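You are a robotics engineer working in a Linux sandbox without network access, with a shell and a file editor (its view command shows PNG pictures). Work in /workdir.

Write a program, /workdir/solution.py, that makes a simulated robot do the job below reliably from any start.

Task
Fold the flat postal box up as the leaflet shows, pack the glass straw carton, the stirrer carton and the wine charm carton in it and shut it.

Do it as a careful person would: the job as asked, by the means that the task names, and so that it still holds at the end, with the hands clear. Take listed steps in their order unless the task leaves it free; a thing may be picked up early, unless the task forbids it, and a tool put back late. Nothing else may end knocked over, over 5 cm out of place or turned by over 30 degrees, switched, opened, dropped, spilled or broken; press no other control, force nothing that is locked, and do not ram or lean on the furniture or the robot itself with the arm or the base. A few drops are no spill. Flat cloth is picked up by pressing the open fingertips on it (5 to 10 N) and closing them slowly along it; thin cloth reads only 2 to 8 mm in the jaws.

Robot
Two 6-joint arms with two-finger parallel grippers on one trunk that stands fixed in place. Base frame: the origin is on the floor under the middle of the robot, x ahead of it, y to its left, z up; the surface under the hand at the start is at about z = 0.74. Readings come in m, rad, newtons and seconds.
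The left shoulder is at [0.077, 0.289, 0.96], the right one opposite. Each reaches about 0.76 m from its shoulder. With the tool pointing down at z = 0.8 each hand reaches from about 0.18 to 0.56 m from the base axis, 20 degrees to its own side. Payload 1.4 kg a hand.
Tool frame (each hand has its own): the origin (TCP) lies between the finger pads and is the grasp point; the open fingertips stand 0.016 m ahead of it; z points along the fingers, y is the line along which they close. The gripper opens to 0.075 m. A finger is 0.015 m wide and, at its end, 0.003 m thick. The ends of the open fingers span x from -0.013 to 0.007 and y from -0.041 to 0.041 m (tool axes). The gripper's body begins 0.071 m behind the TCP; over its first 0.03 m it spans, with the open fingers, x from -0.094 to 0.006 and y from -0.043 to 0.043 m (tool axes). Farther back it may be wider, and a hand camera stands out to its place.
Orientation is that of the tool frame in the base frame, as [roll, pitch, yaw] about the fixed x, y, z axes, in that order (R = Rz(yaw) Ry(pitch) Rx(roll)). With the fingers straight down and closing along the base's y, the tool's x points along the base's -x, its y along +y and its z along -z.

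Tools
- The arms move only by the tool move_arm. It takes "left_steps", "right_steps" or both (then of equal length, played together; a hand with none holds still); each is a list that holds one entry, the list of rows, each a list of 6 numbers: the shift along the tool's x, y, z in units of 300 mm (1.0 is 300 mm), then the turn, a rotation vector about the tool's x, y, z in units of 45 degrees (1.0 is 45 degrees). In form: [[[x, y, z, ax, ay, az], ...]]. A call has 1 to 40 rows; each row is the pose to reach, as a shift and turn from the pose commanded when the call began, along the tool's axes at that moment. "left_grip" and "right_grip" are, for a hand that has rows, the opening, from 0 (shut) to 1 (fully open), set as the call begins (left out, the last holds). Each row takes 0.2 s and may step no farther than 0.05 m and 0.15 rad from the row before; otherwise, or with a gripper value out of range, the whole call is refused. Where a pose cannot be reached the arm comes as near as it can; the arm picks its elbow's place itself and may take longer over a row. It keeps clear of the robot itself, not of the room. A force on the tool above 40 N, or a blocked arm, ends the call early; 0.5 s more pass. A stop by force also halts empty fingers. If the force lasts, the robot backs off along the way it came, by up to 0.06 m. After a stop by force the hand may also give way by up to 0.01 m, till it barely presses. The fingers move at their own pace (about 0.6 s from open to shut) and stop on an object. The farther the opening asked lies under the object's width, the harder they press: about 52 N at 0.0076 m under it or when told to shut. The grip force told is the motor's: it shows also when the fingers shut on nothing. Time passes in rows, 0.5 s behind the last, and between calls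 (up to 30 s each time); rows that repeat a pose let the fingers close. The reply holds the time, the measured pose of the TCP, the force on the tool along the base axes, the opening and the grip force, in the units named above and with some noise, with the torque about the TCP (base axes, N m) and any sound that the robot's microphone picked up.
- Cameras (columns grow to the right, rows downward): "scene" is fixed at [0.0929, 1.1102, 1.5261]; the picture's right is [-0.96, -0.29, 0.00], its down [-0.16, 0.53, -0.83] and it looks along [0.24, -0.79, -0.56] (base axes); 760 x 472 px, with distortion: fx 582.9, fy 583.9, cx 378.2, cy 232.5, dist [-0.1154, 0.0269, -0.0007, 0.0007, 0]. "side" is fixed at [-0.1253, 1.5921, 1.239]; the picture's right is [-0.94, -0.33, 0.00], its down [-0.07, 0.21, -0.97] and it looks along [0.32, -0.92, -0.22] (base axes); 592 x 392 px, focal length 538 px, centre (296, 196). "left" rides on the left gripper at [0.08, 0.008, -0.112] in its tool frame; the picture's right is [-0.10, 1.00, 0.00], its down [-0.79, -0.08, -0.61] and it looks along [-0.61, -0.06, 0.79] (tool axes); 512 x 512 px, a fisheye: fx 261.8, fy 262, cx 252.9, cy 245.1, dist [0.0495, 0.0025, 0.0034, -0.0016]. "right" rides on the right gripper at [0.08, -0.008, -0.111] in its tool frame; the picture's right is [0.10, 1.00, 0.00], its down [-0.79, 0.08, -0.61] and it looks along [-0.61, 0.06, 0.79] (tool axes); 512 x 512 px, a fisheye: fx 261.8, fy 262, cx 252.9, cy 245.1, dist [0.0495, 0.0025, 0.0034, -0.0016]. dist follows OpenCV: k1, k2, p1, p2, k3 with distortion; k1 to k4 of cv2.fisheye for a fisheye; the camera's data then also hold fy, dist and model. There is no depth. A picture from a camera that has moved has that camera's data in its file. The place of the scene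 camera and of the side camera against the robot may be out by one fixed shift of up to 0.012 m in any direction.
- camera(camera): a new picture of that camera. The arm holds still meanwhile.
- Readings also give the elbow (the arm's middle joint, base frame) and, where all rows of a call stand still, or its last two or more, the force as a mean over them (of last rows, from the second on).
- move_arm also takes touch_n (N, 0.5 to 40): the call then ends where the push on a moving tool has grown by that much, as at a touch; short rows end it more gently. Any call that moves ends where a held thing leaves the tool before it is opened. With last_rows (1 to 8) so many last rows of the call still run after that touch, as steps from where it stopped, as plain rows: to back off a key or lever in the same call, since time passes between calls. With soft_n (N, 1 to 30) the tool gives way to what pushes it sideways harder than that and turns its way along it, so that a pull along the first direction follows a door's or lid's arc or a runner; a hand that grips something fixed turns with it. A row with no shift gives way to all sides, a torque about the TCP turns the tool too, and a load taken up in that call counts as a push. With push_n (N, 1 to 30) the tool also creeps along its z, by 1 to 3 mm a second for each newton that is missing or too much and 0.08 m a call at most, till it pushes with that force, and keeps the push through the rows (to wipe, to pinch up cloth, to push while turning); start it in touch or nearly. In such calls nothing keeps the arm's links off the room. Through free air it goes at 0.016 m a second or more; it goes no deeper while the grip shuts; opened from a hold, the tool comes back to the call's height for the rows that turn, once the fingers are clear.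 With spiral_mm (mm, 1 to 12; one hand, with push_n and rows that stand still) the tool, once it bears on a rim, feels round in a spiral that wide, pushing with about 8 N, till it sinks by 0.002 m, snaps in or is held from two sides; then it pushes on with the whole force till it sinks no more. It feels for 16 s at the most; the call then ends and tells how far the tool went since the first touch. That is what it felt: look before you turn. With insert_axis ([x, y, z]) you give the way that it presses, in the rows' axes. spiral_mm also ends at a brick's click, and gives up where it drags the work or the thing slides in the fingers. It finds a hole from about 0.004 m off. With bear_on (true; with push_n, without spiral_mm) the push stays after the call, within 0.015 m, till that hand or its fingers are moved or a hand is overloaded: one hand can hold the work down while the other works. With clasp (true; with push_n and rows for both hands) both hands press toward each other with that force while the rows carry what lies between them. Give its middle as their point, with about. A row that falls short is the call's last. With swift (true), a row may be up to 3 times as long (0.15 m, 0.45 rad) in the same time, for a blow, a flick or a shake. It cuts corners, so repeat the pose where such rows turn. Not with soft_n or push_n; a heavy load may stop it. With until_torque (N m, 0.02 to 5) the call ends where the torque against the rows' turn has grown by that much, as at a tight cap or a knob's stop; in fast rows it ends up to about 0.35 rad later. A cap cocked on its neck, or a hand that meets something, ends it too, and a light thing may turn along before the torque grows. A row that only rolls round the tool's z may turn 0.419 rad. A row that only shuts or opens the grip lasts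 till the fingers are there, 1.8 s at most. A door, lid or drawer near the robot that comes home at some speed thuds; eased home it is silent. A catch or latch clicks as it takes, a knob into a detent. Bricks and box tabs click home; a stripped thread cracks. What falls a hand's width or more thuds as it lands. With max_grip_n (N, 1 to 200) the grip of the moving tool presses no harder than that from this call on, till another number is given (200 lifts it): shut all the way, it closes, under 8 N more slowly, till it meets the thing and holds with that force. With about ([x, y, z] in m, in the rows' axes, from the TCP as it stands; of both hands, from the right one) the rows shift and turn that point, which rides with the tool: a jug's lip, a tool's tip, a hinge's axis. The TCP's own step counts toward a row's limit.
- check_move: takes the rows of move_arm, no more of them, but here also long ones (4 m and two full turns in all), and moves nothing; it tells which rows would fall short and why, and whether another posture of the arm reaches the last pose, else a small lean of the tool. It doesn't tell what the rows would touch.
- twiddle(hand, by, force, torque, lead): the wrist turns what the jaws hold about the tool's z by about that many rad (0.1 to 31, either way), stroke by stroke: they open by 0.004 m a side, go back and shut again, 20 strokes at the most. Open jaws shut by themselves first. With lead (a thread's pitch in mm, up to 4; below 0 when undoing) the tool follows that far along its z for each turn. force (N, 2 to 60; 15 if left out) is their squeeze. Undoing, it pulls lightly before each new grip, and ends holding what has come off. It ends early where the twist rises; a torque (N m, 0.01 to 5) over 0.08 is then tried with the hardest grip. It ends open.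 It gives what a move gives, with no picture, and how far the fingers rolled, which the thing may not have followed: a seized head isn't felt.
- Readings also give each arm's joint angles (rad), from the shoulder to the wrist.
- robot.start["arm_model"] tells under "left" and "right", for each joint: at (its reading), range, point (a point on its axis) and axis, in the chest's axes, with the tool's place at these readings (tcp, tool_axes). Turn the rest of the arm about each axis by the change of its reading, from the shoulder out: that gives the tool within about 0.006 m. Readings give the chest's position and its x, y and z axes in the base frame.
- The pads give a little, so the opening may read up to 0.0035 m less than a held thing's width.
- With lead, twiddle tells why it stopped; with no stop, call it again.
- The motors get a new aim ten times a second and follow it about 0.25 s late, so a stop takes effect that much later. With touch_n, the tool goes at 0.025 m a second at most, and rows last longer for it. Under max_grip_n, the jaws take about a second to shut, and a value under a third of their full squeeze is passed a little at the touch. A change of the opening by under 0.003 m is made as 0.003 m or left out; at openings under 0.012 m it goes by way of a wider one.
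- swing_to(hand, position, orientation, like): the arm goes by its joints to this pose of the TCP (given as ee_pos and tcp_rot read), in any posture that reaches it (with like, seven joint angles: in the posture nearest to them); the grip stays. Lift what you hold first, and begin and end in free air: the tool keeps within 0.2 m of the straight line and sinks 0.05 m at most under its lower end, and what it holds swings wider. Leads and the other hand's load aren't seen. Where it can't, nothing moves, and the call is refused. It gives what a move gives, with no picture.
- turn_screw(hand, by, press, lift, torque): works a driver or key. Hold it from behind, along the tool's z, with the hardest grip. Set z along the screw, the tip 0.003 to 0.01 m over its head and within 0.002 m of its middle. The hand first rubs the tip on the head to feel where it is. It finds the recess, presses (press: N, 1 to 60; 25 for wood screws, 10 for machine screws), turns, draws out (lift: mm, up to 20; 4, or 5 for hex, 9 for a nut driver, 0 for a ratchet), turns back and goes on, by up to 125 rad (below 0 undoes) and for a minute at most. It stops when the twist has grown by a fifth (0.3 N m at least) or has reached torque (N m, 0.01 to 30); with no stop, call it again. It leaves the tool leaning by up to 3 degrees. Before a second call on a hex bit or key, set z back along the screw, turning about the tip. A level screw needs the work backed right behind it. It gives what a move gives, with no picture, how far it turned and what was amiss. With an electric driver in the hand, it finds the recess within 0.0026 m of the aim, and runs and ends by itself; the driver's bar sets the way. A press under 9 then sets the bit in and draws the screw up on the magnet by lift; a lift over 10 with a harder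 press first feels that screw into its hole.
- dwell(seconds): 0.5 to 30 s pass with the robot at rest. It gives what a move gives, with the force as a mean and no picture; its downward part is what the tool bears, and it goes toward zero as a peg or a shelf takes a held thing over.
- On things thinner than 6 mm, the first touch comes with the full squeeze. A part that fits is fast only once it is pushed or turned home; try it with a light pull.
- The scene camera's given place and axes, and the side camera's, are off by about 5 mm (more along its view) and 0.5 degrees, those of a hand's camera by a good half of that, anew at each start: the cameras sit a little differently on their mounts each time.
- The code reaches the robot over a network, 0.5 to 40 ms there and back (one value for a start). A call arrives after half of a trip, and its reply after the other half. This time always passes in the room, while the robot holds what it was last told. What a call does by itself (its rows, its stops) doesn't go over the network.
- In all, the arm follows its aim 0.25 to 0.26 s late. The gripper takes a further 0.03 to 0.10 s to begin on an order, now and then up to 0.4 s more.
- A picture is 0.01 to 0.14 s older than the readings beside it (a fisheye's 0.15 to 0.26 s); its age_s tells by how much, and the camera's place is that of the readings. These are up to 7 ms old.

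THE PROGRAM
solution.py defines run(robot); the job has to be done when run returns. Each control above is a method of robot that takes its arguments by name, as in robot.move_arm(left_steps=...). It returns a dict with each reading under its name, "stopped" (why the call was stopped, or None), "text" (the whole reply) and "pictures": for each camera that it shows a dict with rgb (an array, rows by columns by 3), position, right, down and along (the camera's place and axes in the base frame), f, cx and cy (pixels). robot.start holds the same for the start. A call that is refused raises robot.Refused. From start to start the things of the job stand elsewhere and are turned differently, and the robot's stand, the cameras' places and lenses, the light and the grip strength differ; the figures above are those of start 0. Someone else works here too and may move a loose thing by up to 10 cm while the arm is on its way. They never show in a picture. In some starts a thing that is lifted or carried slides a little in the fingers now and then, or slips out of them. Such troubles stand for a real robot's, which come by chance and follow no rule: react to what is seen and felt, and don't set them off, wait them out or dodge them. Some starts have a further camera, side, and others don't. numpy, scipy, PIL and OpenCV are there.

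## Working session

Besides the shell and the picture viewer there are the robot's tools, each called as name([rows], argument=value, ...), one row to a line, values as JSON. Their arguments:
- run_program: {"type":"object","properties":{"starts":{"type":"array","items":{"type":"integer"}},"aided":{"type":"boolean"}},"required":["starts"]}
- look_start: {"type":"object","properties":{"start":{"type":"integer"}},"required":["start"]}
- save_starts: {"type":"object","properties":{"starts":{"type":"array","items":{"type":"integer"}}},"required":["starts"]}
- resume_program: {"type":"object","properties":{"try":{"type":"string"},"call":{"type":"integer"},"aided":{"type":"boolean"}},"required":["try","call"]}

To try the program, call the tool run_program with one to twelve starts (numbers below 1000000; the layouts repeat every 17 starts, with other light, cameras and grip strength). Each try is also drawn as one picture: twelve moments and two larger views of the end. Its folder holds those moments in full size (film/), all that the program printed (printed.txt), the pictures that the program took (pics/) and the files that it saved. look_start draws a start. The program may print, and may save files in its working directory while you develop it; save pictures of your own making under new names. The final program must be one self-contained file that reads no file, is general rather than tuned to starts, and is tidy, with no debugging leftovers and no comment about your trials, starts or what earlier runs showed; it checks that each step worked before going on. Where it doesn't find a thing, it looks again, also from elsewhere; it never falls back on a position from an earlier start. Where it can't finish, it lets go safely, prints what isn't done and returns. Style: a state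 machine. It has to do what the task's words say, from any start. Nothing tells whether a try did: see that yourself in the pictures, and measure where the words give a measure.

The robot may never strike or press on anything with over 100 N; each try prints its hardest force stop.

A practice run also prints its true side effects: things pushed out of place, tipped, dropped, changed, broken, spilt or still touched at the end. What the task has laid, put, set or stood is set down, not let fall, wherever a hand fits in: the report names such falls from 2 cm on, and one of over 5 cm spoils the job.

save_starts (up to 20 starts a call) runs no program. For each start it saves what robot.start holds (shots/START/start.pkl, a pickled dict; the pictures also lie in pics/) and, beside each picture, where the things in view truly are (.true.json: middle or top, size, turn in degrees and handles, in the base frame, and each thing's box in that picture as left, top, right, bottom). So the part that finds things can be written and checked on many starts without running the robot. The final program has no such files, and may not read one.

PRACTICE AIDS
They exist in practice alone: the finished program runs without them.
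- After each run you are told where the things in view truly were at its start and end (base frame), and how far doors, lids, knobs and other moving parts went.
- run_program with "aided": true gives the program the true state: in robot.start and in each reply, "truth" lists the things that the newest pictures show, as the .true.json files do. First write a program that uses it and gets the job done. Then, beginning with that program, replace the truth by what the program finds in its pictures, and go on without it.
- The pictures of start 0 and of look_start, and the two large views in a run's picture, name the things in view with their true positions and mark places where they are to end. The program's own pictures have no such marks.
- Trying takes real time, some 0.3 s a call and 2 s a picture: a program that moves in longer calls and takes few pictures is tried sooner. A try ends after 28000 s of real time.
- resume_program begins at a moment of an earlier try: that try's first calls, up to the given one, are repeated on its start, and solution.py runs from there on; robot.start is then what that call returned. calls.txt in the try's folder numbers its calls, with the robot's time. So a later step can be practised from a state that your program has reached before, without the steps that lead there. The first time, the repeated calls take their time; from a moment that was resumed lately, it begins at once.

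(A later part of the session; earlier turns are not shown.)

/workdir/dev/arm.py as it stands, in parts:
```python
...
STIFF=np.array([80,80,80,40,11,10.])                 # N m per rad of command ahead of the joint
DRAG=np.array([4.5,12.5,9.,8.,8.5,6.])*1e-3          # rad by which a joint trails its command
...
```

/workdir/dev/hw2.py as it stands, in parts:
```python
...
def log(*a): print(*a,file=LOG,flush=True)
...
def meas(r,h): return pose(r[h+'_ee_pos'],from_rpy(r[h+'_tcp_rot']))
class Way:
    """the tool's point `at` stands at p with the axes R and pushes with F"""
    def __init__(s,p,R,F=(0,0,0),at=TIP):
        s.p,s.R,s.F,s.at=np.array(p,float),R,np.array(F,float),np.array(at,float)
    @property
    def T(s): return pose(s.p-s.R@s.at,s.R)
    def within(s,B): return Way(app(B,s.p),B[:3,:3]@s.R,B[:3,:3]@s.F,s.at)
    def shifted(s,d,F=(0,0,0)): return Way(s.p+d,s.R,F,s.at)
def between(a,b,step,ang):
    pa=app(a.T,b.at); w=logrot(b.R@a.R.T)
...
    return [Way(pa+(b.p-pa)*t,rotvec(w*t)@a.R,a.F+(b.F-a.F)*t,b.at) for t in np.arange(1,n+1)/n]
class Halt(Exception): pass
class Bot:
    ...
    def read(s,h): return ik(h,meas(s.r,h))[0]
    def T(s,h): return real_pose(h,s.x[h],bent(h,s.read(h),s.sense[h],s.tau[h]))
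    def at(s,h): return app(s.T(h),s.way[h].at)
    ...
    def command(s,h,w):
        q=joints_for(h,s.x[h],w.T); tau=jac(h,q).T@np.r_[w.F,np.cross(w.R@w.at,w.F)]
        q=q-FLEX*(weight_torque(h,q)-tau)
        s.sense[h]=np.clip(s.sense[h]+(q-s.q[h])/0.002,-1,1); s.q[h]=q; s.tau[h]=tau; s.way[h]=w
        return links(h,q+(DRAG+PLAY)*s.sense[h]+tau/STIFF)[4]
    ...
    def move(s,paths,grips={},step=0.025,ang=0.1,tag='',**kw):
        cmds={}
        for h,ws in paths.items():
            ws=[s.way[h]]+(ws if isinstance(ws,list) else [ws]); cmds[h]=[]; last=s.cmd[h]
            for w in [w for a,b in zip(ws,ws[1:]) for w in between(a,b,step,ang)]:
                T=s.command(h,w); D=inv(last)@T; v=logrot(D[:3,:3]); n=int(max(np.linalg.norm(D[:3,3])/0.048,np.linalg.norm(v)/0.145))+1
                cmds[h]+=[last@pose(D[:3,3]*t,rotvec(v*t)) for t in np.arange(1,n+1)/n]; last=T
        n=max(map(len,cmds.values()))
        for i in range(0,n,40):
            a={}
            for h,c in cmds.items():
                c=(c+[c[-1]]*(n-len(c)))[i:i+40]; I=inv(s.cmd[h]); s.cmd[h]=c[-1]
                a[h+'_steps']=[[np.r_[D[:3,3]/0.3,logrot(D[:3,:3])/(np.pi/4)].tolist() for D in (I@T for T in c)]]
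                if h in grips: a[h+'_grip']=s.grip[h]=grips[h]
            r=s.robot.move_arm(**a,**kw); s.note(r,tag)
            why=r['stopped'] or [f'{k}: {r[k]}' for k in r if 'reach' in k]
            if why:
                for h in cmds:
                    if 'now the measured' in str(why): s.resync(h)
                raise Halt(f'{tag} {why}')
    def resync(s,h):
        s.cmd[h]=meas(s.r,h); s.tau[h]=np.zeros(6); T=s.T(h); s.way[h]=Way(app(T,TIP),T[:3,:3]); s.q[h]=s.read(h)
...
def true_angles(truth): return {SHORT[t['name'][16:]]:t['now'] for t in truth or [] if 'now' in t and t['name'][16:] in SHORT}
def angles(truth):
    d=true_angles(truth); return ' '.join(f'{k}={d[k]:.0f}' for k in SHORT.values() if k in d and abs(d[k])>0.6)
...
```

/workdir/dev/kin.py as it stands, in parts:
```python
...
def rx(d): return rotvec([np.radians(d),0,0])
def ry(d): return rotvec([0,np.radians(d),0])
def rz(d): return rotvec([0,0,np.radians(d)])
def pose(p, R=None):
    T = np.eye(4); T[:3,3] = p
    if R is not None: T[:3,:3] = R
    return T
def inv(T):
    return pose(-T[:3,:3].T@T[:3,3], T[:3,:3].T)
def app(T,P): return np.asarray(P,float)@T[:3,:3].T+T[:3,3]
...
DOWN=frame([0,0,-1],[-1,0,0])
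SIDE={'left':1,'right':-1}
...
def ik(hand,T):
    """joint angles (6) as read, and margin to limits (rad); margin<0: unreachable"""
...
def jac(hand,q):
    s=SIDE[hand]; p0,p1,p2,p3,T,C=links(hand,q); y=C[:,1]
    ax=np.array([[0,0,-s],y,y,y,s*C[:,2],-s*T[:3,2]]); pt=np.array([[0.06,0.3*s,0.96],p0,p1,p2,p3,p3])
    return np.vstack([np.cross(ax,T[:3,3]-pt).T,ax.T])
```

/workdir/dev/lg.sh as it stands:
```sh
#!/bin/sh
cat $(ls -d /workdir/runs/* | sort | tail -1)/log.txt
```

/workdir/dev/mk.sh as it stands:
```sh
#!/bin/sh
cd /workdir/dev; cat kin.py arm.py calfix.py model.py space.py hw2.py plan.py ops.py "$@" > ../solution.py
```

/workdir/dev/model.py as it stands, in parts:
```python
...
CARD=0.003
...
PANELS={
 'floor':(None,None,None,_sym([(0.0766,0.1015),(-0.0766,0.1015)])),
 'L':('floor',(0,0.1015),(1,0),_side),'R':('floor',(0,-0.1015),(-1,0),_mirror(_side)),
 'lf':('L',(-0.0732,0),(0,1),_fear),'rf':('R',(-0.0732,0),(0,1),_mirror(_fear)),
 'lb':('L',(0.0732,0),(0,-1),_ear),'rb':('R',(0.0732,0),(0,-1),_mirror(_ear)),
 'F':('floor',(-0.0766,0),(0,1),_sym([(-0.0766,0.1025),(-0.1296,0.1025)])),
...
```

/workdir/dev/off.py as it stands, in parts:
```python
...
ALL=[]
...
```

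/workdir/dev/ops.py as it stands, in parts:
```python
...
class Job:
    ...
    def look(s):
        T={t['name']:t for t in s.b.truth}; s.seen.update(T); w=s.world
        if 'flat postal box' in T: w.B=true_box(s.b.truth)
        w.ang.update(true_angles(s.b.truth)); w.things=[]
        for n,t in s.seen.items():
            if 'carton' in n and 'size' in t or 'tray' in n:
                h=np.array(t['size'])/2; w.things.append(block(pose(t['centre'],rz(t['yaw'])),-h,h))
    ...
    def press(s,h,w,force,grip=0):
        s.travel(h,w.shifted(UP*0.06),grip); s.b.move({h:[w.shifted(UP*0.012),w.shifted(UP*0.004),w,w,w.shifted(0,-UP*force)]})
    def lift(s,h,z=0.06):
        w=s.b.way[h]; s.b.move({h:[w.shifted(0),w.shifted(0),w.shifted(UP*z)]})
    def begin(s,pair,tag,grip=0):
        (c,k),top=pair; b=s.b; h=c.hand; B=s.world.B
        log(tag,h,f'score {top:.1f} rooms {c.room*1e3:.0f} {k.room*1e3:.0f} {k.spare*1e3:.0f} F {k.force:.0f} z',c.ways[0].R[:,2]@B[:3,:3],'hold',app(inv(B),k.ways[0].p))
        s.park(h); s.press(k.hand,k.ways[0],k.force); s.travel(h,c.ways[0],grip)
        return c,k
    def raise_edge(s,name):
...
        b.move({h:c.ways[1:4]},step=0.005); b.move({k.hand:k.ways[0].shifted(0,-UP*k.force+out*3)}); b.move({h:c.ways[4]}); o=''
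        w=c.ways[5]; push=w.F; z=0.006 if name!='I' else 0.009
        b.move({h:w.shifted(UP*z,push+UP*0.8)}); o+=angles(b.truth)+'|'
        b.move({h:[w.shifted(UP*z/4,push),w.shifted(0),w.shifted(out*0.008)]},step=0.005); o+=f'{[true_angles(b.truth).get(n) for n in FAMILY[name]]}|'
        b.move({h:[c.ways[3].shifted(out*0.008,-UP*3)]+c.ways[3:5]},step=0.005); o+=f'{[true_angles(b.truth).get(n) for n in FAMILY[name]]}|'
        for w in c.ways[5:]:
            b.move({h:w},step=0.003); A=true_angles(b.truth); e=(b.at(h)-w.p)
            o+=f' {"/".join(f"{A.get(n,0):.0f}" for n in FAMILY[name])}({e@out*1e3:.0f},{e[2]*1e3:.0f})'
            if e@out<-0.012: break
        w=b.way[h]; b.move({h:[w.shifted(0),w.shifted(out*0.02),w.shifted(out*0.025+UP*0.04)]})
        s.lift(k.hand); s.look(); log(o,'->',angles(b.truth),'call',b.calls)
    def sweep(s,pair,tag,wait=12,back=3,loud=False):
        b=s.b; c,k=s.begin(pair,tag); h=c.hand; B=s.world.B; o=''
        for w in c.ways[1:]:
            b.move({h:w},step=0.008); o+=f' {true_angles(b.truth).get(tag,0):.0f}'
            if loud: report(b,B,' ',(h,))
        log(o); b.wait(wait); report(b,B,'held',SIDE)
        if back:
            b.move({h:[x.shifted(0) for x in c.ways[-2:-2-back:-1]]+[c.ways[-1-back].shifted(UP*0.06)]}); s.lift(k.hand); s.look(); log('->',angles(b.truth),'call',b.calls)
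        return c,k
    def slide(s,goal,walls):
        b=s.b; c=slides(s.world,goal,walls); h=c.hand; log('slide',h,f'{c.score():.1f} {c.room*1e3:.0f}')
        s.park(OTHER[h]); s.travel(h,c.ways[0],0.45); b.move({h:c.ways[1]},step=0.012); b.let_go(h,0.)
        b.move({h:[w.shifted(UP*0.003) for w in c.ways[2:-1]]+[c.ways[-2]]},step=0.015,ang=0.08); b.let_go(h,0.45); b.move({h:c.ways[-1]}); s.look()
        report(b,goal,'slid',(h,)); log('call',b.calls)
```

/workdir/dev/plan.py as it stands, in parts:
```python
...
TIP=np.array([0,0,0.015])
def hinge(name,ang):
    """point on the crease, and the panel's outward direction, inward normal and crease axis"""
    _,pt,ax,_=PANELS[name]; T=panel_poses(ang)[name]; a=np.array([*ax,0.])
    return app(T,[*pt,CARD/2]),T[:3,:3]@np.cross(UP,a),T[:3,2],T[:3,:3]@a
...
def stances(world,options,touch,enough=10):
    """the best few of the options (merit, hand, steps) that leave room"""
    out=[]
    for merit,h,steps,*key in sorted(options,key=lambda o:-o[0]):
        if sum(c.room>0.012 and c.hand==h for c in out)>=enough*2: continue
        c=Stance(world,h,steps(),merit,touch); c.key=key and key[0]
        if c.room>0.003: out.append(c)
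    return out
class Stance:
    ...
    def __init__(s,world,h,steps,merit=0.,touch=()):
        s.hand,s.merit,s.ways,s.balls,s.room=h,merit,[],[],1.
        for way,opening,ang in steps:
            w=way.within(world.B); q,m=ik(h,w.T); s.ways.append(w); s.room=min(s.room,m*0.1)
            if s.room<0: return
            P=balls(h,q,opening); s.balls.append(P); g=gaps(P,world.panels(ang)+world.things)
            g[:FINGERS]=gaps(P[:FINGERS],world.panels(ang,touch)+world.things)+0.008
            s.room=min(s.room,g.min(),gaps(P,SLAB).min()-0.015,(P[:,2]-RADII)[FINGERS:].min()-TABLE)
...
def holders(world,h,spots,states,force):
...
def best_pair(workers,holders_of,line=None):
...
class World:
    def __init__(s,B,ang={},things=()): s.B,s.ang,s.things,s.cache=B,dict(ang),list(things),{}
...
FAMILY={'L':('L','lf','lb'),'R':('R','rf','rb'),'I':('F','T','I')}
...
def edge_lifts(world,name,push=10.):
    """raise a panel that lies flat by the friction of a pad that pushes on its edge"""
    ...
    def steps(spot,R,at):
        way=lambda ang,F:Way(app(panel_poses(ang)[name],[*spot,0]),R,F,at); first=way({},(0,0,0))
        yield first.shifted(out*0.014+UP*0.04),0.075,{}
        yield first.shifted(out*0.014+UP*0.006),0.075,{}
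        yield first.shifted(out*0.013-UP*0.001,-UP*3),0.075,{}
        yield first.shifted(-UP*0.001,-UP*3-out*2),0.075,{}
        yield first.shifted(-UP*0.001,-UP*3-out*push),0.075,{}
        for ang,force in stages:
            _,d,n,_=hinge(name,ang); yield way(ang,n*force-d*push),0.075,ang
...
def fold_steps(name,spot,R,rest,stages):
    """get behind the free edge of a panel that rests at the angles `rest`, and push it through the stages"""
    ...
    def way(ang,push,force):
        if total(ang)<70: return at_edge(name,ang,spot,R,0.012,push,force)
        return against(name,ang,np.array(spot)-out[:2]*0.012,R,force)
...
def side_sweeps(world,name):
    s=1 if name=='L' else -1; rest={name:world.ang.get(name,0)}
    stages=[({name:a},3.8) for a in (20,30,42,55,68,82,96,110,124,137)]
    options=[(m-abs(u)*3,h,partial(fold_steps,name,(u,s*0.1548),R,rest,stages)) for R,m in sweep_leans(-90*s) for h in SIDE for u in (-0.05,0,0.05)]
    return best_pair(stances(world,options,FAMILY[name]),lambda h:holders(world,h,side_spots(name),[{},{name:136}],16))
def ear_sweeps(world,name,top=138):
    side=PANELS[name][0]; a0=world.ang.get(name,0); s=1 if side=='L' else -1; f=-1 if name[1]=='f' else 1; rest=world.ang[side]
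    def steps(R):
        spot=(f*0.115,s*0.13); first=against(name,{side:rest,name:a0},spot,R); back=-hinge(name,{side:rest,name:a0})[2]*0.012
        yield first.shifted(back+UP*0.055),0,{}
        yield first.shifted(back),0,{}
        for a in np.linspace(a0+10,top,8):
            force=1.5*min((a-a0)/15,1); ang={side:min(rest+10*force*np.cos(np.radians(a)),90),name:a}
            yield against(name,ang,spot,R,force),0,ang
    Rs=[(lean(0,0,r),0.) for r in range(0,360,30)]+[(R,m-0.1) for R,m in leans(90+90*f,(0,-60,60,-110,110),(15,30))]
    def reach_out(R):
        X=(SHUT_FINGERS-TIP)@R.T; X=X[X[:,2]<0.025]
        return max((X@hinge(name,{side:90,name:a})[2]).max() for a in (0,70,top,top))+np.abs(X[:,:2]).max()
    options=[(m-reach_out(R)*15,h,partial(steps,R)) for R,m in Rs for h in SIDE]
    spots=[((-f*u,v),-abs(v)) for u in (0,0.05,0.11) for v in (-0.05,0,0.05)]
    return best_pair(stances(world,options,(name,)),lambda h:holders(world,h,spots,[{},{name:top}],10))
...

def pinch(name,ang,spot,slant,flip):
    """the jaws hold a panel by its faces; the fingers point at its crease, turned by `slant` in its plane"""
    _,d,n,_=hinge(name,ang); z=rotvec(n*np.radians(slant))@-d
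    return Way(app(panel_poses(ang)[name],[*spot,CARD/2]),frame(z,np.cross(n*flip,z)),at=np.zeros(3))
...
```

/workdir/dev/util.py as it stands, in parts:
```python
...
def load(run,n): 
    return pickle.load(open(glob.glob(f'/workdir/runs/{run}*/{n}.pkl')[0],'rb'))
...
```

run_program(starts=[0], aided=true)

```text
start 0: the program ran to its end; ended at 14 s after 6 calls; force stops 1, the hardest at 40 N; side effects: none; picture: runs/030_start0/film.png
truly, at the start (base frame, m): flat postal box middle [0.393, 0.166, 0.741], turned -92.0 degrees; glass straw carton middle [0.25, -0.158, 0.753], turned 71.0 degrees; flat postal box inside top [0.395, 0.166, 0.743], turned -92.0 degrees; stirrer carton middle [0.319, -0.185, 0.753], turned 68.0 degrees; wine charm carton middle [0.387, -0.213, 0.754], turned 65.0 degrees; white order tray middle [0.319, -0.185, 0.746], turned 68.0 degrees; flat postal box front wall middle [0.29, 0.169, 0.741], turned to -0.0 degrees (shut 90.0, open 0.0); flat postal box wall top middle [0.26, 0.17, 0.741], turned to -0.0 degrees (shut 90.0, open 0.0); flat postal box right front ear middle [0.287, 0.041, 0.741], turned to -0.0 degrees (shut 90.0, open 0.0); flat postal box inner wall middle [0.231, 0.171, 0.741], turned to 0.0 degrees (shut 90.0, open 0.0); flat postal box right side middle [0.39, 0.038, 0.741], turned to 0.0 degrees (shut 90.0, open 0.0); flat postal box left front ear middle [0.295, 0.297, 0.741], turned to -0.0 degrees (shut 90.0, open 0.0); flat postal box back wall middle [0.497, 0.162, 0.741], turned to -0.0 degrees (shut 90.0, open 0.0); flat postal box left side middle [0.397, 0.294, 0.741], turned to 0.0 degrees (shut 90.0, open 0.0); flat postal box right back ear middle [0.492, 0.035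, 0.741], turned to 0.0 degrees (shut 90.0, open 0.0); flat postal box left back ear middle [0.5, 0.29, 0.741], turned to 0.0 degrees (shut 90.0, open 0.0)
truly, at the end (base frame, m): flat postal box middle [0.393, 0.166, 0.741], turned -92.0 degrees; glass straw carton middle [0.25, -0.158, 0.753], turned 71.0 degrees; flat postal box inside top [0.395, 0.166, 0.743], turned -92.0 degrees; stirrer carton middle [0.319, -0.185, 0.753], turned 68.0 degrees; wine charm carton middle [0.387, -0.213, 0.754], turned 65.0 degrees; flat postal box right side middle [0.389, 0.037, 0.742], turned to 0.0 degrees (shut 90.0, open 0.0); flat postal box right front ear middle [0.287, 0.041, 0.742], turned to -0.0 degrees (shut 90.0, open 0.0); flat postal box left side middle [0.397, 0.294, 0.742], turned to 0.0 degrees (shut 90.0, open 0.0); flat postal box back wall middle [0.497, 0.162, 0.742], turned to 0.0 degrees (shut 90.0, open 0.0); flat postal box right back ear middle [0.492, 0.034, 0.742], turned to 0.0 degrees (shut 90.0, open 0.0); flat postal box front wall middle [0.29, 0.169, 0.742], turned to 0.0 degrees (shut 90.0, open 0.0); flat postal box wall top middle [0.26, 0.17, 0.742], turned to -0.0 degrees (shut 90.0, open 0.0); flat postal box left back ear middle [0.5, 0.29, 0.742], turned to 0.0 degrees (shut 90.0, open 0.0); flat postal box left front ear middle [0.295, 0.297, 0.742], turned to 0.0 degrees (shut 90.0, open 0.0); flat postal box inner wall middle [0.231, 0.171, 0.742], turned to -0.0 degrees (shut 90.0, open 0.0); flat postal box lid middle [0.595, 0.159, 0.742], turned to -0.0 degrees (shut 90.0, open 0.0)
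truly, parts that move: flat postal box front wall turns from 90 (shut) to 0 (open) degrees: -0 at the start, -0 to -0 on the way, 0 at the end; flat postal box wall top turns from 90 (shut) to 0 (open) degrees: -0 at the start, -0 to -0 on the way, -0 at the end; flat postal box right front ear turns from 90 (shut) to 0 (open) degrees: -0 at the start, -0 to -0 on the way, -0 at the end; flat postal box inner wall turns from 90 (shut) to 0 (open) degrees: 0 at the start, 0 to 0 on the way, -0 at the end; flat postal box right side turns from 90 (shut) to 0 (open) degrees: 0 at the start, 0 to 0 on the way, 0 at the end; flat postal box left front ear turns from 90 (shut) to 0 (open) degrees: -0 at the start, -0 to -0 on the way, 0 at the end; flat postal box back wall turns from 90 (shut) to 0 (open) degrees: -0 at the start, -0 to -0 on the way, 0 at the end; flat postal box left side turns from 90 (shut) to 0 (open) degrees: 0 at the start, 0 to 0 on the way, 0 at the end
```

```bash
cd /workdir/dev; ./lg.sh
```

```text
HALT  stopped in row 8 (right hand): the force on the tool passed its limit at 40 N (the readings are from after the stop); the commanded pose is now the measured one
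calls 6
```

```bash
cd /workdir/dev; cat > t3.py <<'E'
from off import *
rows=[]
for run in ('025','027','028','029','030','023','024'):
    R=pickle.load(open(glob.glob(f'../runs/{run}*/rec.pkl')[0],'rb'))
    for k in R:
        r=k['r']
        for h in SIDE:
            q,m=ik(h,meas(r,h)); J=jac(h,q); G=np.linalg.inv(J.T)[:3]*(STIFF*DRAG)
            amp=max(np.linalg.norm(G@s) for s in product((1,-1),repeat=6))
            qc,mc=ik(h,k['cmd'][h]); tau=STIFF*(qc-q); pred=-(np.linalg.inv(J.T)@tau)[:3]
            rows.append((amp,np.linalg.norm(np.array(r[h+'_contact_force'])+k['way'][h]['F']),np.linalg.norm(np.array(r[h+'_contact_force'])-pred),np.linalg.norm(r[h+'_contact_force']),np.linalg.norm(k['way'][h]['F']),q[2],mc))
    if run=='030': 
        for k in R[-3:]: print(k['way']['right'],k['r']['right_contact_force'],ik('right',k['cmd']['right']),ik('right',meas(k['r'],'right')))
rows=np.array(rows)
for lo,hi in ((0,8),(8,10),(10,12),(12,15),(15,20),(20,30),(30,99)):
    m=(rows[:,0]>=lo)&(rows[:,0]<hi)
    if m.any(): print(lo,hi,m.sum(),'err med/max',np.median(rows[m,1]).round(1),rows[m,1].max().round(1),'vs pred',np.median(rows[m,2]).round(1),rows[m,2].max().round(1),'max read',rows[m,3].max().round(1),'q3',rows[m,5].min().round(2),rows[m,5].max().round(2))
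E
python3 t3.py
```

```text
{'p': array([ 0.33, -0.22,  0.97]), 'R': array([[-1.,  0.,  0.],
       [ 0.,  1.,  0.],
       [-0.,  0., -1.]]), 'F': array([0., 0., 0.]), 'at': array([0.   , 0.   , 0.015])} [0.6, 1.0, -1.7] (array([0.2506, 0.2268, 1.5289, 1.4105, 1.6131, 0.2706]), np.float64(0.1245255979840747)) (array([0.2553, 0.2358, 1.5461, 1.3954, 1.6018, 0.2749]), np.float64(0.1395516685825955))
{'p': array([ 0.3877, -0.0041,  0.78  ]), 'R': array([[-0.9994,  0.0337,  0.0024],
       [ 0.0338,  0.997 ,  0.0697],
       [ 0.    ,  0.0698, -0.9976]]), 'F': array([0., 0., 0.]), 'at': array([ 0.    , -0.0375,  0.015 ])} [-6.9, -6.1, 0.4] (array([0.7208, 1.0608, 0.9579, 1.1005, 1.5354, 0.7738]), np.float64(0.23871758488174133)) (array([0.721 , 1.0496, 0.9606, 1.1158, 1.5489, 0.7718]), np.float64(0.24111682410598578))
{'p': array([0.3882, 0.0109, 0.739 ]), 'R': array([[-0.9994,  0.0337,  0.0024],
       [ 0.0338,  0.997 ,  0.0697],
       [ 0.    ,  0.0698, -0.9976]]), 'F': array([ 0.169 ,  4.9971, -3.    ]), 'at': array([ 0.    , -0.0375,  0.015 ])} [0.2, -0.7, 0.0] (array([0.7662, 1.1796, 0.8926, 1.0185, 1.4774, 0.8191]), np.float64(0.18208559646339717)) (array([0.7216, 1.1097, 1.0096, 1.0151, 1.5462, 0.7724]), np.float64(0.2871360465666356))Traceback (most recent call last):
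  File "/workdir/dev/t3.py", line 11, in <module>
    rows.append((amp,np.linalg.norm(np.array(r[h+'_contact_force'])+k['way'][h]['F']),np.linalg.norm(np.array(r[h+'_contact_force'])-pred),np.linalg.norm(r[h+'_contact_force']),np.linalg.norm(k['way'][h]['F']),q[2],mc))
                                                                    ~^^^^^^^
KeyError: 'way'
```

```bash
cd /workdir/dev; cat > t3.py <<'E'
from off import *
for run in ('029','030'):
    R=pickle.load(open(glob.glob(f'../runs/{run}*/rec.pkl')[0],'rb'))
    for k in R[4:6]: print(run,k['r']['time'],k['r']['right_ee_pos'],k['r']['right_tcp_rot'],k['cmd']['right'][:3,3],k['r']['right_contact_force'],k['r']['left_contact_force'],k['r']['right_opening'])
print(R[-1]['r']['text'][:900])
E
python3 t3.py; cut -c1-700 ../runs/030_start0/calls.txt | tail -2; diff ../runs/029_start0/solution.py ../runs/030_start0/solution.py | grep -c .
```

```text
029 12.6 [0.3916, 0.0373, 0.8036] [3.105, 0.005, 3.089] [0.3898 0.0384 0.7971] [1.1, 0.7, 0.7] [1.3, -2.5, 19.3] 0.075
029 14.9 [0.3833, 0.0515, 0.7615] [3.11, -0.035, 3.087] [0.38   0.0738 0.7577] [-5.3, -10.3, 2.6] [1.8, -1.9, 18.7] 0.075
030 12.6 [0.3892, 0.035, 0.8015] [3.115, -0.004, 3.091] [0.3898 0.0384 0.7971] [-6.9, -6.1, 0.4] [1.1, -2.2, 18.6] 0.075
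030 14.5 [0.3876, 0.0346, 0.7612] [3.119, -0.012, 3.091] [0.38   0.0738 0.7577] [0.2, -0.7, 0.0] [0.1, 0.0, 1.4] 0.075
time: 14.5
left_ee_pos: [0.3971, 0.193, 0.7604]
left_tcp_rot: [-2.482, 0.038, 2.847]
left_contact_force: [0.1, 0.0, 1.4]
left_torque: [-0.08, 0.16, 0.09]
left_opening: 0.0
left_grasp_force: 36.8
left_joint angles: [0.051, 0.874, 0.0, 1.635, 0.78, 0.923, -0.307]
left_elbow: [0.282, 0.289, 1.1289]
right_ee_pos: [0.3876, 0.0346, 0.7612]
right_tcp_rot: [3.119, -0.012, 3.091]
right_contact_force: [0.2, -0.7, 0.0]
right_torque: [-0.07, -0.07, -0.03]
right_opening: 0.075
right_grasp_force: 0.1
right_joint angles: [0.721, 1.11, 0.0, 1.009, 1.016, 1.546, 0.773]
right_elbow: [0.2531, -0.1311, 1.077]
right joints allow a turn about the tool's z of: [1.222, -2.967]
chest position: [0.0001, 0.0001, 0.9599]
chest axes: [[1.0, 0.0, 0.0], [0.0, 1.0, 0.0], [0.0, 0.0, 1.0]]
stops so far: 1, the hardest at 40 N
stopped in row 8 (right hand): the force on the tool passed its limit at 40 N (the readings are 
5 12.6 s move_arm
6 14.5 s move_arm
39
```

```bash
cd /workdir/dev; python3 - <<'E'
s=open('hw2.py').read()
s=s.replace("""    n=int(np.ceil(max(1,np.linalg.norm(b.p-pa)/step,np.linalg.norm(b.T[:3,3]-a.T[:3,3])/0.03,np.linalg.norm(w)/ang,np.linalg.norm(b.F-a.F)/3)-1e-6))
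""","""    ramp=1. if np.linalg.norm(a.F)<1.5 and np.linalg.norm(b.F)<4.5 else 2.5
    n=int(np.ceil(max(1,np.linalg.norm(b.p-pa)/step,np.linalg.norm(b.T[:3,3]-a.T[:3,3])/0.03,np.linalg.norm(w)/ang,np.linalg.norm(b.F-a.F)/ramp)-1e-6))
""")
s=s.replace("""                for h in cmds:
                    if 'now the measured' in str(why): s.resync(h)""","""                for h in SIDE:
                    if 'now the measured' in str(why): s.resync(h)""")
open('hw2.py','w').write(s)
s=open('ops.py').read()
s=s.replace("[w.shifted(UP*0.012),w.shifted(UP*0.004),w,w,w.shifted(0,-UP*force)]","[w.shifted(UP*0.012),w.shifted(UP*0.005),w.shifted(UP*0.001),w.shifted(0,-UP*3),w.shifted(0,-UP*force)]")
open('ops.py','w').write(s)
s=open('plan.py').read()
s=s.replace("yield first.shifted(out*0.014+UP*0.006),0.075,{}\n        yield first.shifted(out*0.013-UP*0.001,-UP*3),0.075,{}","yield first.shifted(out*0.014+UP*0.002),0.075,{}\n        yield first.shifted(out*0.013-UP*0.001,-UP*3),0.075,{}")
open('plan.py','w').write(s)
E
cat > e1.py <<'E'
def experiment(b):
    j=Job(b); j.look(); w=j.world
    for n in 'LRI': j.raise_edge(n)
E
./mk.sh e1.py
```

```text
(no output)
```

run_program(starts=[0], aided=true)

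```text
start 0: the program ran to its end; ended at 92 s after 46 calls; force stops 0; side effects: postal box is still touched; picture: runs/031_start0/film.png
truly, at the start (base frame, m): flat postal box middle [0.393, 0.166, 0.741], turned -92.0 degrees; glass straw carton middle [0.25, -0.158, 0.753], turned 71.0 degrees; flat postal box inside top [0.395, 0.166, 0.743], turned -92.0 degrees; stirrer carton middle [0.319, -0.185, 0.753], turned 68.0 degrees; wine charm carton middle [0.387, -0.213, 0.754], turned 65.0 degrees; white order tray middle [0.319, -0.185, 0.746], turned 68.0 degrees; flat postal box front wall middle [0.29, 0.169, 0.741], turned to -0.0 degrees (shut 90.0, open 0.0); flat postal box wall top middle [0.26, 0.17, 0.741], turned to -0.0 degrees (shut 90.0, open 0.0); flat postal box right front ear middle [0.287, 0.041, 0.741], turned to -0.0 degrees (shut 90.0, open 0.0); flat postal box inner wall middle [0.231, 0.171, 0.741], turned to 0.0 degrees (shut 90.0, open 0.0); flat postal box right side middle [0.39, 0.038, 0.741], turned to 0.0 degrees (shut 90.0, open 0.0); flat postal box left front ear middle [0.295, 0.297, 0.741], turned to -0.0 degrees (shut 90.0, open 0.0); flat postal box back wall middle [0.497, 0.162, 0.741], turned to -0.0 degrees (shut 90.0, open 0.0); flat postal box left side middle [0.397, 0.294, 0.741], turned to 0.0 degrees (shut 90.0, open 0.0); flat postal box right back ear middle [0.492, 0.035, 0.741], turned to 0.0 degrees (shut 90.0, open 0.0); flat postal box left back ear middle [0.5, 0.29, 0.741], turned to 0.0 degrees (shut 90.0, open 0.0)
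truly, at the end (base frame, m): flat postal box middle [0.391, 0.167, 0.741], turned -93.0 degrees; glass straw carton middle [0.25, -0.158, 0.753], turned 71.0 degrees; flat postal box inside top [0.393, 0.167, 0.743], turned -93.0 degrees; stirrer carton middle [0.319, -0.185, 0.753], turned 68.0 degrees; wine charm carton middle [0.387, -0.213, 0.754], turned 65.0 degrees; flat postal box inner wall middle [0.229, 0.174, 0.742], turned to -0.0 degrees (shut 90.0, open 0.0); flat postal box wall top middle [0.258, 0.173, 0.742], turned to -0.0 degrees (shut 90.0, open 0.0); flat postal box front wall middle [0.288, 0.171, 0.742], turned to 0.0 degrees (shut 90.0, open 0.0); flat postal box right side middle [0.385, 0.039, 0.741], turned to 0.0 degrees (shut 90.0, open 0.0); flat postal box back wall middle [0.494, 0.162, 0.741], turned to 0.0 degrees (shut 90.0, open 0.0); flat postal box right front ear middle [0.283, 0.044, 0.742], turned to 0.0 degrees (shut 90.0, open 0.0); flat postal box right back ear middle [0.488, 0.034, 0.741], turned to 0.0 degrees (shut 90.0, open 0.0); flat postal box left side middle [0.397, 0.294, 0.748], turned to 13.7 degrees (shut 90.0, open 0.0); flat postal box left front ear middle [0.295, 0.299, 0.748], turned to 0.0 degrees (shut 90.0, open 0.0); flat postal box left back ear middle [0.5, 0.289, 0.748], turned to -0.0 degrees (shut 90.0, open 0.0); flat postal box lid middle [0.592, 0.158, 0.741], turned to -0.0 degrees (shut 90.0, open 0.0)
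truly, parts that move: flat postal box front wall turns from 90 (shut) to 0 (open) degrees: -0 at the start, -0 to -0 on the way, 0 at the end; flat postal box wall top turns from 90 (shut) to 0 (open) degrees: -0 at the start, -0 to -0 on the way, -0 at the end; flat postal box right front ear turns from 90 (shut) to 0 (open) degrees: -0 at the start, -0 to -0 on the way, 0 at the end; flat postal box inner wall turns from 90 (shut) to 0 (open) degrees: 0 at the start, 0 to 0 on the way, -0 at the end; flat postal box right side turns from 90 (shut) to 0 (open) degrees: 0 at the start, 0 to 9.5 on the way, 0 at the end; flat postal box left front ear turns from 90 (shut) to 0 (open) degrees: -0 at the start, -0 to -0 on the way, 0 at the end; flat postal box back wall turns from 90 (shut) to 0 (open) degrees: -0 at the start, -0 to -0 on the way, 0 at the end; flat postal box left side turns from 90 (shut) to 0 (open) degrees: 0 at the start, 0 to 36.5 on the way, 13.7 at the end
```

```bash
cd /workdir/dev; ./lg.sh
```

```text
lift L left score 1.7 rooms 29 49 21 F 19 z [ 0.     -0.0698 -0.9976] hold [-0.05  -0.02   0.001]
L=5|[1.2, 0.0, 0.0]|[1.2, 0.0, 0.0]| 1/0/0(-1,-1) 2/0/0(-1,-3) 4/0/0(-1,-3) 8/0/0(-1,-2) 11/0/0(-2,-2) 15/0/0(-2,-2) 18/0/0(-1,-3) 22/0/0(-1,-4) 30/0/0(-1,-2) 36/0/0(-1,-3) -> L=14 call 23
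lift R right score 1.7 rooms 29 45 28 F 19 z [ 0.      0.0698 -0.9976] hold [-0.05  -0.     0.001]
L=14 R=8|[0.0, 0.0, 0.0]|[0.0, 0.0, 0.0]| 1/0/0(0,2) 4/0/0(0,2) 10/0/0(-0,4) 0/0/0(-44,18) -> L=14 call 40
lift I left score -0.3 rooms 5 28 27 F 18 z [-0.0449 -0.5016 -0.8639] hold [ 0.    -0.02   0.001]
HALT  ["left hand out of reach, approached as far as the arm can: row 1 (row 1: the arm would meet the robot's body; short by 0.007 m and 0.017 rad)"]
calls 46
```

```bash
cd /workdir/dev; python3 - <<'E'
s=open('ops.py').read()
i=s.index("    def raise_edge"); k=s.index("    def sweep")
s=s[:i]+'''    def raise_edge(s,name):
        b=s.b; c,k=s.begin(edge_lifts(s.world,name),'lift '+name,1); h=c.hand; B=s.world.B; out=B[:3,:3]@hinge(name,{})[1]; edge=c.ways[5]
        A=lambda:"/".join(f"{true_angles(b.truth).get(n,0):.1f}" for n in FAMILY[name][:3 if name=='I' else 1])
        b.move({k.hand:k.ways[0].shifted(0,-UP*k.force+out*3)})
        for attempt in range(4):
            b.move({h:c.ways[1:4]+[edge.shifted(0,-UP*3-out*6)]},step=0.005); z0=b.at(h)[2]; o=f'{(z0-TABLE)*1e3:.1f}:'
            for up in np.arange(-1.5,5,0.7):
                b.move({h:edge.shifted(0,UP*up-out*6)}); rise=b.at(h)[2]-z0; o+=f' {rise*1e3:.1f}={A()}'
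                if rise>(0.006 if name=='I' else 0.0018): break
            b.move({h:[edge.shifted(0,UP*(up-0.7)),edge.shifted(out*0.01)]},step=0.005); o+=' | '+A()
            b.move({h:[c.ways[3].shifted(out*0.01,-UP*3)]+c.ways[3:5]},step=0.005); o+=' | '+A()
            for w in c.ways[6::2]+c.ways[-1:]:
                b.move({h:w},step=0.003); e=b.at(h)-w.p; o+=f' {A()}({e@out*1e3:.0f},{e[2]*1e3:.0f})'
                if e@out<-0.014: break
            w=b.way[h]; b.move({h:[w.shifted(0),w.shifted(out*0.02),w.shifted(out*0.025+UP*0.02)]}); log(o)
            if e@out>-0.014: break
        b.move({h:b.way[h].shifted(UP*0.03)}); s.lift(k.hand); s.look(); log('->',angles(b.truth),'call',b.calls)
'''+s[k:]
open('ops.py','w').write(s)
E
cat > e1.py <<'E'
def need(ok):
    if not ok: raise Halt('failed')
def experiment(b):
    j=Job(b); j.look(); w=j.world
    for n in 'LR':
        j.raise_edge(n); need(w.ang[n]>4)
        j.sweep(side_sweeps(w,n),n); need(w.ang[n]>60)
    for e in ('lf','rf','lb','rb'): j.sweep(ear_sweeps(w,e),e); need(w.ang[e]>60)
    j.slide(pose([0.42,0.2,TABLE],rz(60)),'LR')
    j.raise_edge('I')
E
./mk.sh e1.py
```

```text
(no output)
```

run_program(starts=[0], aided=true)

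```text
start 0: the program ran to its end; ended at 210 s after 106 calls; force stops 0; side effects: none; picture: runs/032_start0/film.png
truly, at the start (base frame, m): flat postal box middle [0.393, 0.166, 0.741], turned -92.0 degrees; glass straw carton middle [0.25, -0.158, 0.753], turned 71.0 degrees; flat postal box inside top [0.395, 0.166, 0.743], turned -92.0 degrees; stirrer carton middle [0.319, -0.185, 0.753], turned 68.0 degrees; wine charm carton middle [0.387, -0.213, 0.754], turned 65.0 degrees; white order tray middle [0.319, -0.185, 0.746], turned 68.0 degrees; flat postal box front wall middle [0.29, 0.169, 0.741], turned to -0.0 degrees (shut 90.0, open 0.0); flat postal box wall top middle [0.26, 0.17, 0.741], turned to -0.0 degrees (shut 90.0, open 0.0); flat postal box right front ear middle [0.287, 0.041, 0.741], turned to -0.0 degrees (shut 90.0, open 0.0); flat postal box inner wall middle [0.231, 0.171, 0.741], turned to 0.0 degrees (shut 90.0, open 0.0); flat postal box right side middle [0.39, 0.038, 0.741], turned to 0.0 degrees (shut 90.0, open 0.0); flat postal box left front ear middle [0.295, 0.297, 0.741], turned to -0.0 degrees (shut 90.0, open 0.0); flat postal box back wall middle [0.497, 0.162, 0.741], turned to -0.0 degrees (shut 90.0, open 0.0); flat postal box left side middle [0.397, 0.294, 0.741], turned to 0.0 degrees (shut 90.0, open 0.0); flat postal box right back ear middle [0.492, 0.035, 0.741], turned to 0.0 degrees (shut 90.0, open 0.0); flat postal box left back ear middle [0.5, 0.29, 0.741], turned to 0.0 degrees (shut 90.0, open 0.0)
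truly, at the end (base frame, m): flat postal box middle [0.402, 0.164, 0.741], turned -96.0 degrees; glass straw carton middle [0.25, -0.158, 0.753], turned 71.0 degrees; flat postal box inside top [0.404, 0.164, 0.743], turned -96.0 degrees; stirrer carton middle [0.319, -0.185, 0.753], turned 68.0 degrees; wine charm carton middle [0.387, -0.213, 0.754], turned 65.0 degrees; flat postal box right side middle [0.391, 0.058, 0.768], turned to 78.5 degrees (shut 90.0, open 0.0); flat postal box left front ear middle [0.311, 0.276, 0.768], turned to 7.4 degrees (shut 90.0, open 0.0); flat postal box right front ear middle [0.289, 0.068, 0.767], turned to 0.0 degrees (shut 90.0, open 0.0); flat postal box front wall middle [0.299, 0.175, 0.742], turned to 0.3 degrees (shut 90.0, open 0.0); flat postal box right back ear middle [0.493, 0.047, 0.767], turned to -0.1 degrees (shut 90.0, open 0.0); flat postal box wall top middle [0.269, 0.178, 0.742], turned to 1.3 degrees (shut 90.0, open 0.0); flat postal box inner wall middle [0.24, 0.181, 0.743], turned to 0.3 degrees (shut 90.0, open 0.0); flat postal box left side middle [0.413, 0.269, 0.768], turned to 80.6 degrees (shut 90.0, open 0.0); flat postal box back wall middle [0.505, 0.154, 0.742], turned to 0.0 degrees (shut 90.0, open 0.0); flat postal box left back ear middle [0.515, 0.259, 0.768], turned to -1.0 degrees (shut 90.0, open 0.0); flat postal box lid middle [0.602, 0.144, 0.742], turned to -0.0 degrees (shut 90.0, open 0.0)
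truly, parts that move: flat postal box front wall turns from 90 (shut) to 0 (open) degrees: -0 at the start, -3.3 to 0.3 on the way, 0.3 at the end; flat postal box wall top turns from 90 (shut) to 0 (open) degrees: -0 at the start, -0 to 2.1 on the way, 1.3 at the end; flat postal box right front ear turns from 90 (shut) to 0 (open) degrees: -0 at the start, -0 to -0 on the way, 0 at the end; flat postal box inner wall turns from 90 (shut) to 0 (open) degrees: 0 at the start, 0 to 0.3 on the way, 0.3 at the end; flat postal box right side turns from 90 (shut) to 0 (open) degrees: 0 at the start, 0 to 132.9 on the way, 78.5 at the end; flat postal box left front ear turns from 90 (shut) to 0 (open) degrees: -0 at the start, -3 to 19.6 on the way, 7.4 at the end; flat postal box back wall turns from 90 (shut) to 0 (open) degrees: -0 at the start, -0 to 1 on the way, 0 at the end; flat postal box left side turns from 90 (shut) to 0 (open) degrees: 0 at the start, 0 to 136 on the way, 80.6 at the end
```

```bash
cd /workdir/dev; ./lg.sh
```

```text
lift L left score 1.7 rooms 29 49 21 F 19 z [ 0.     -0.0698 -0.9976] hold [-0.05  -0.02   0.001]
-0.5: -0.1=0.0 0.0=0.0 -0.0=0.0 -0.0=0.1 0.2=0.2 0.3=0.2 1.1=1.2 1.4=1.6 1.7=1.9 2.4=2.6 | 1.0 | 1.0 1.6(-1,-2) 9.3(-1,-1) 14.9(-1,-2) 22.7(-1,-3) 37.3(-1,-2) 37.4(-1,-2)
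-> L=15 call 28
L left score 2.2 rooms 35 34 37 F 16 z [ 0.     -0.5299 -0.848 ] hold [-0.05   0.02   0.001]
 15 14 28 40 52 68 77 93 109 123 135
held t=80 | l (2 77 28) e(2 4 -3) F(-1 -3 -1) g0 | r (-49 25 8) e(1 5 7) F(-0 -1 -16) g0 | box 0 1 1 -0 0 L=136 lf=-3 lb=-3
-> L=81 lf=-1 lb=-1 call 47
lift R right score 1.7 rooms 29 31 20 F 19 z [ 0.      0.0698 -0.9976] hold [-0.05   0.02   0.001]
3.0: -0.2=2.0 0.4=3.1 0.5=3.2 1.0=3.8 1.5=4.3 1.8=4.7 | 0.9 | 0.8 4.5(1,1) 10.8(1,1) 15.1(1,-1) 20.7(2,-3) 33.4(3,-3) 33.4(3,-3)
-> L=81 R=12 lf=-1 lb=-1 call 70
R right score 2.3 rooms 35 49 21 F 16 z [ 0.      0.5299 -0.848 ] hold [0.05  0.01  0.001]
 12 12 15 26 32 42 59 73 85 100 113 132
held t=166 | l (49 11 1) e(-1 1 -0) F(1 -0 -17) g0 | r (-6 -83 25) e(-6 -10 -6) F(2 7 -4) g0 | box -1 1 1 0 0 L=80 R=133 lf=-1 lb=-1
-> L=80 R=79 lf=-1 lb=-1 call 90
lf left score 1.0 rooms 22 19 19 F 10 z [ 0.  0. -1.] hold [ 0.    -0.05   0.001]
 -1 11 19 19 19 19 19 19 19
held t=206 | l (-90 90 38) e(-36 16 -4) F(10 -4 -8) g0 | r (7 -51 6) e(7 -1 5) F(-1 1 -12) g0 | box 12 -3 2 -3 1 F=-2 T=2 L=100 R=78 lf=20 lb=-1
-> T=1 L=81 R=78 lf=7 lb=-1 call 106
HALT failed
calls 106
```

```bash
cd /workdir/dev; python3 - <<'E'
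s=open('hw2.py').read()
s=s.replace("""    def __init__(s,p,R,F=(0,0,0),at=TIP):
        s.p,s.R,s.F,s.at=np.array(p,float),R,np.array(F,float),np.array(at,float)""","""    def __init__(s,p,R,F=(0,0,0),at=TIP,M=(0,0,0)):
        s.p,s.R,s.F,s.at,s.M=np.array(p,float),R,np.array(F,float),np.array(at,float),np.array(M,float)""")
s=s.replace("B[:3,:3]@s.F,s.at)","B[:3,:3]@s.F,s.at,B[:3,:3]@s.M)")
s=s.replace("a.F+(b.F-a.F)*t,b.at) for t","a.F+(b.F-a.F)*t,b.at,Ma+(b.M-Ma)*t) for t")
s=s.replace("pa=app(a.T,b.at); w=","pa=app(a.T,b.at); Ma=a.M+np.cross(a.p-pa,a.F); w=")
s=s.replace("np.r_[w.F,np.cross(w.R@w.at,w.F)]","np.r_[w.F,np.cross(w.R@w.at,w.F)+w.M]")
open('hw2.py','w').write(s)
s=open('plan.py').read()
i=s.index("def ear_sweeps"); k=s.index("def pinch")
s=s[:i]+'''def ear_turns(world,name,top=137):
    """pinch an ear from above and turn it in about its crease"""
    side=PANELS[name][0]; s=1 if side=='L' else -1; f=-1 if name[1]=='f' else 1; rest=world.ang.get(name,0)
    def steps(reach,slant,flip):
        way=lambda lean,a:pinch(name,{side:lean,name:a},(f*(0.0732+reach),s*0.141),s*f*(90+slant),flip)
        first=way(world.ang[side],rest); last=way(84,84)
        yield first.shifted(-first.R[:,2]*0.045),0.03,{}
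        yield first,0.03,{}
        for a in np.linspace(rest,top,8): yield way(85,a),0.003,{side:85,name:a}
        yield way(85,110),0.003,{side:85,name:110}
        yield last,0.026,{side:84,name:84}
        yield last.shifted(-last.R[:,2]*0.045),0.026,{side:84,name:84}
    options=[(-abs(slant)/100-abs(reach-0.038)*10,h,partial(steps,reach,slant,flip)) for h in SIDE for reach in (0.038,0.046) for slant in (0,-15,15,-30,30) for flip in (1,-1)]
    spots=[((-f*u,v),-abs(v)) for u in (0,0.05,0.11) for v in (-0.05,0,0.05)]
    return best_pair(stances(world,options,(name,)),lambda h:holders(world,h,spots,[{},{name:top}],10))
ROLL=[(12,4,3),(22,6,5),(32,8,7),(44,9,8),(56,9,8),(68,9,8),(80,9,8),(90,12,10)]
DIE=[(0.022,0.0855,30,50),(0.031,0.072,30,26),(0.0345,0.057,25,0),(0.036,0.045,19,-20),(0.0375,0.035,12,-34),(0.0385,0.025,5,-45),(0.0385,0.017,0,-52)]
def front_rolls(world):
    """sweep the front wall up with shut fingers, then roll the inner wall over it between the opened jaws"""
    rest={k:world.ang.get(k,0) for k in 'FTI'}; crease=np.array([-0.0766,0,CARD/2])
    def steps(v,roll,turn,side):
        axes=lambda tilt:rz(turn)@ry(-tilt)@rx(side)@rz(roll)@DOWN
        yield from fold_steps('I',(-0.188,v),axes(30),rest,[(dict(zip('FTI',a)),2.6) for a in ROLL])
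        for u,z,tilt,slope in DIE:
            R=axes(tilt); ang={'F':90,'T':min((90-slope)*0.62,88)}; ang['I']=90-slope-ang['T']; p=crease+[u,v,z]
            at=TIP+[0,np.sign(R[0,1])*0.02,0]; top,_,n,_=hinge('T',ang); n=hinge('I',ang)[2]
            push=n*0.2/np.linalg.norm((p-top)[::2]); lower=p-R@(at-TIP)*2
            back=np.array([max(0.24-np.cross(p-crease,push)[1],0)/max(lower[2],0.03),0,0])*(slope<30)
            yield Way(p,R,push+back,at,np.cross(lower-p,back)),0.04,ang
    options=[(-abs(v)*6-abs(turn)/50-abs(side)/100,h,partial(steps,v,roll,turn,side)) for h in SIDE for v in (0,-0.025,0.025) for roll in (90,-90) for turn in (0,) for side in (0,-15,15,-30,30)]
    spots=[((u,v),-abs(v)*3-u*3) for u in (0.03,0.055) for v in (-0.05,-0.025,0,0.025,0.05)]
    return best_pair(stances(world,options,('F','T','I','lf','rf','floor')),lambda h:holders(world,h,spots,[{},{'F':90,'T':45,'I':45}],15))
'''+s[k:]
open('plan.py','w').write(s)
E
cat > t1.py <<'E'
from off import *
import time
w=pinch('lf',{'L':90},(-0.111,0.141),-90,1); print(w.p,w.R[:,2]); w=pinch('rb',{'R':90},(0.111,-0.141),-90,1); print(w.p,w.R[:,2]); w=pinch('lb',{'L':90},(0.111,0.141),90,1); print(w.p,w.R[:,2])
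def show(n,r):
    (p,top)=r
    return f'{n}:{top:.1f}{p[0].hand[0]}' if p else f'{n}:--'
for c in ((0.36,0.17),(0.40,0.17),(0.44,0.17),(0.40,0.23)):
  for a in (0,20,40,60,80,100):
    B=pose([*c,0.74],rz(a)); t=time.time(); o=[]
    for e in ('lf','rf','lb','rb'): o.append(show(e,ear_turns(World(B,{'L':80,'R':80}),e)))
    o.append(show('F',front_rolls(World(B,dict(L=80,R=80,lf=80,rf=80,lb=80,rb=80,F=8,T=4,I=3))))); ALL.clear()
    print(c,a,' '.join(o),f'{time.time()-t:.0f}s',flush=True)
E
python3 t1.py
```

```text
[-0.111   0.1015  0.041 ] [ 0. -0. -1.]
[ 0.111  -0.1015  0.041 ] [-0.  0. -1.]
[0.111  0.1015 0.041 ] [-0. -0. -1.]
(0.36, 0.17) 0 lf:-- rf:-8.3l lb:-- rb:1.2r F:-- 1s
(0.36, 0.17) 20 lf:-- rf:-6.8l lb:1.9l rb:-- F:-- 1s
(0.36, 0.17) 40 lf:-- rf:-4.7l lb:1.9l rb:-- F:-- 1s
(0.36, 0.17) 60 lf:-- rf:-5.2l lb:1.9l rb:1.3l F:0.8r 2s
(0.36, 0.17) 80 lf:-- rf:-4.9l lb:1.9l rb:1.5l F:1.5r 2s
(0.36, 0.17) 100 lf:-5.7l rf:-- lb:-- rb:1.5l F:1.5r 2s
(0.4, 0.17) 0 lf:-- rf:-7.4l lb:-- rb:-- F:-- 1s
(0.4, 0.17) 20 lf:-- rf:-6.9l lb:1.9l rb:-- F:-- 1s
(0.4, 0.17) 40 lf:-- rf:-5.8l lb:1.9l rb:-- F:-- 1s
(0.4, 0.17) 60 lf:-- rf:-- lb:1.9l rb:-- F:0.9r 1s
(0.4, 0.17) 80 lf:-7.1l rf:-- lb:1.9l rb:-- F:1.2r 2s
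(0.4, 0.17) 100 lf:-5.5l rf:-- lb:1.9l rb:1.5l F:1.4r 2s
(0.44, 0.17) 0 lf:-- rf:-7.7l lb:-- rb:-- F:-- 1s
(0.44, 0.17) 20 lf:-- rf:-7.2l lb:1.8l rb:-- F:-- 1s
(0.44, 0.17) 40 lf:-6.1l rf:-7.2l lb:1.9l rb:-- F:-8.5l 1s
(0.44, 0.17) 60 lf:-4.6l rf:-- lb:1.9l rb:-- F:-8.0l 1s
(0.44, 0.17) 80 lf:-6.5l rf:-- lb:1.9l rb:-- F:1.3r 1s
(0.44, 0.17) 100 lf:-6.5l rf:-- lb:1.8l rb:0.8l F:1.4r 1s
(0.4, 0.23) 0 lf:-- rf:-8.1l lb:-- rb:-- F:-- 0s
(0.4, 0.23) 20 lf:-- rf:-7.6l lb:1.0l rb:-- F:-- 1s
(0.4, 0.23) 40 lf:-- rf:-7.0l lb:1.9l rb:-- F:-- 1s
(0.4, 0.23) 60 lf:-- rf:-6.1l lb:1.9l rb:-- F:-- 1s
(0.4, 0.23) 80 lf:-8.1l rf:-7.9l lb:1.8l rb:1.3l F:0.4r 1s
(0.4, 0.23) 100 lf:-7.0l rf:-- lb:1.8l rb:1.3l F:1.1r 1s
```

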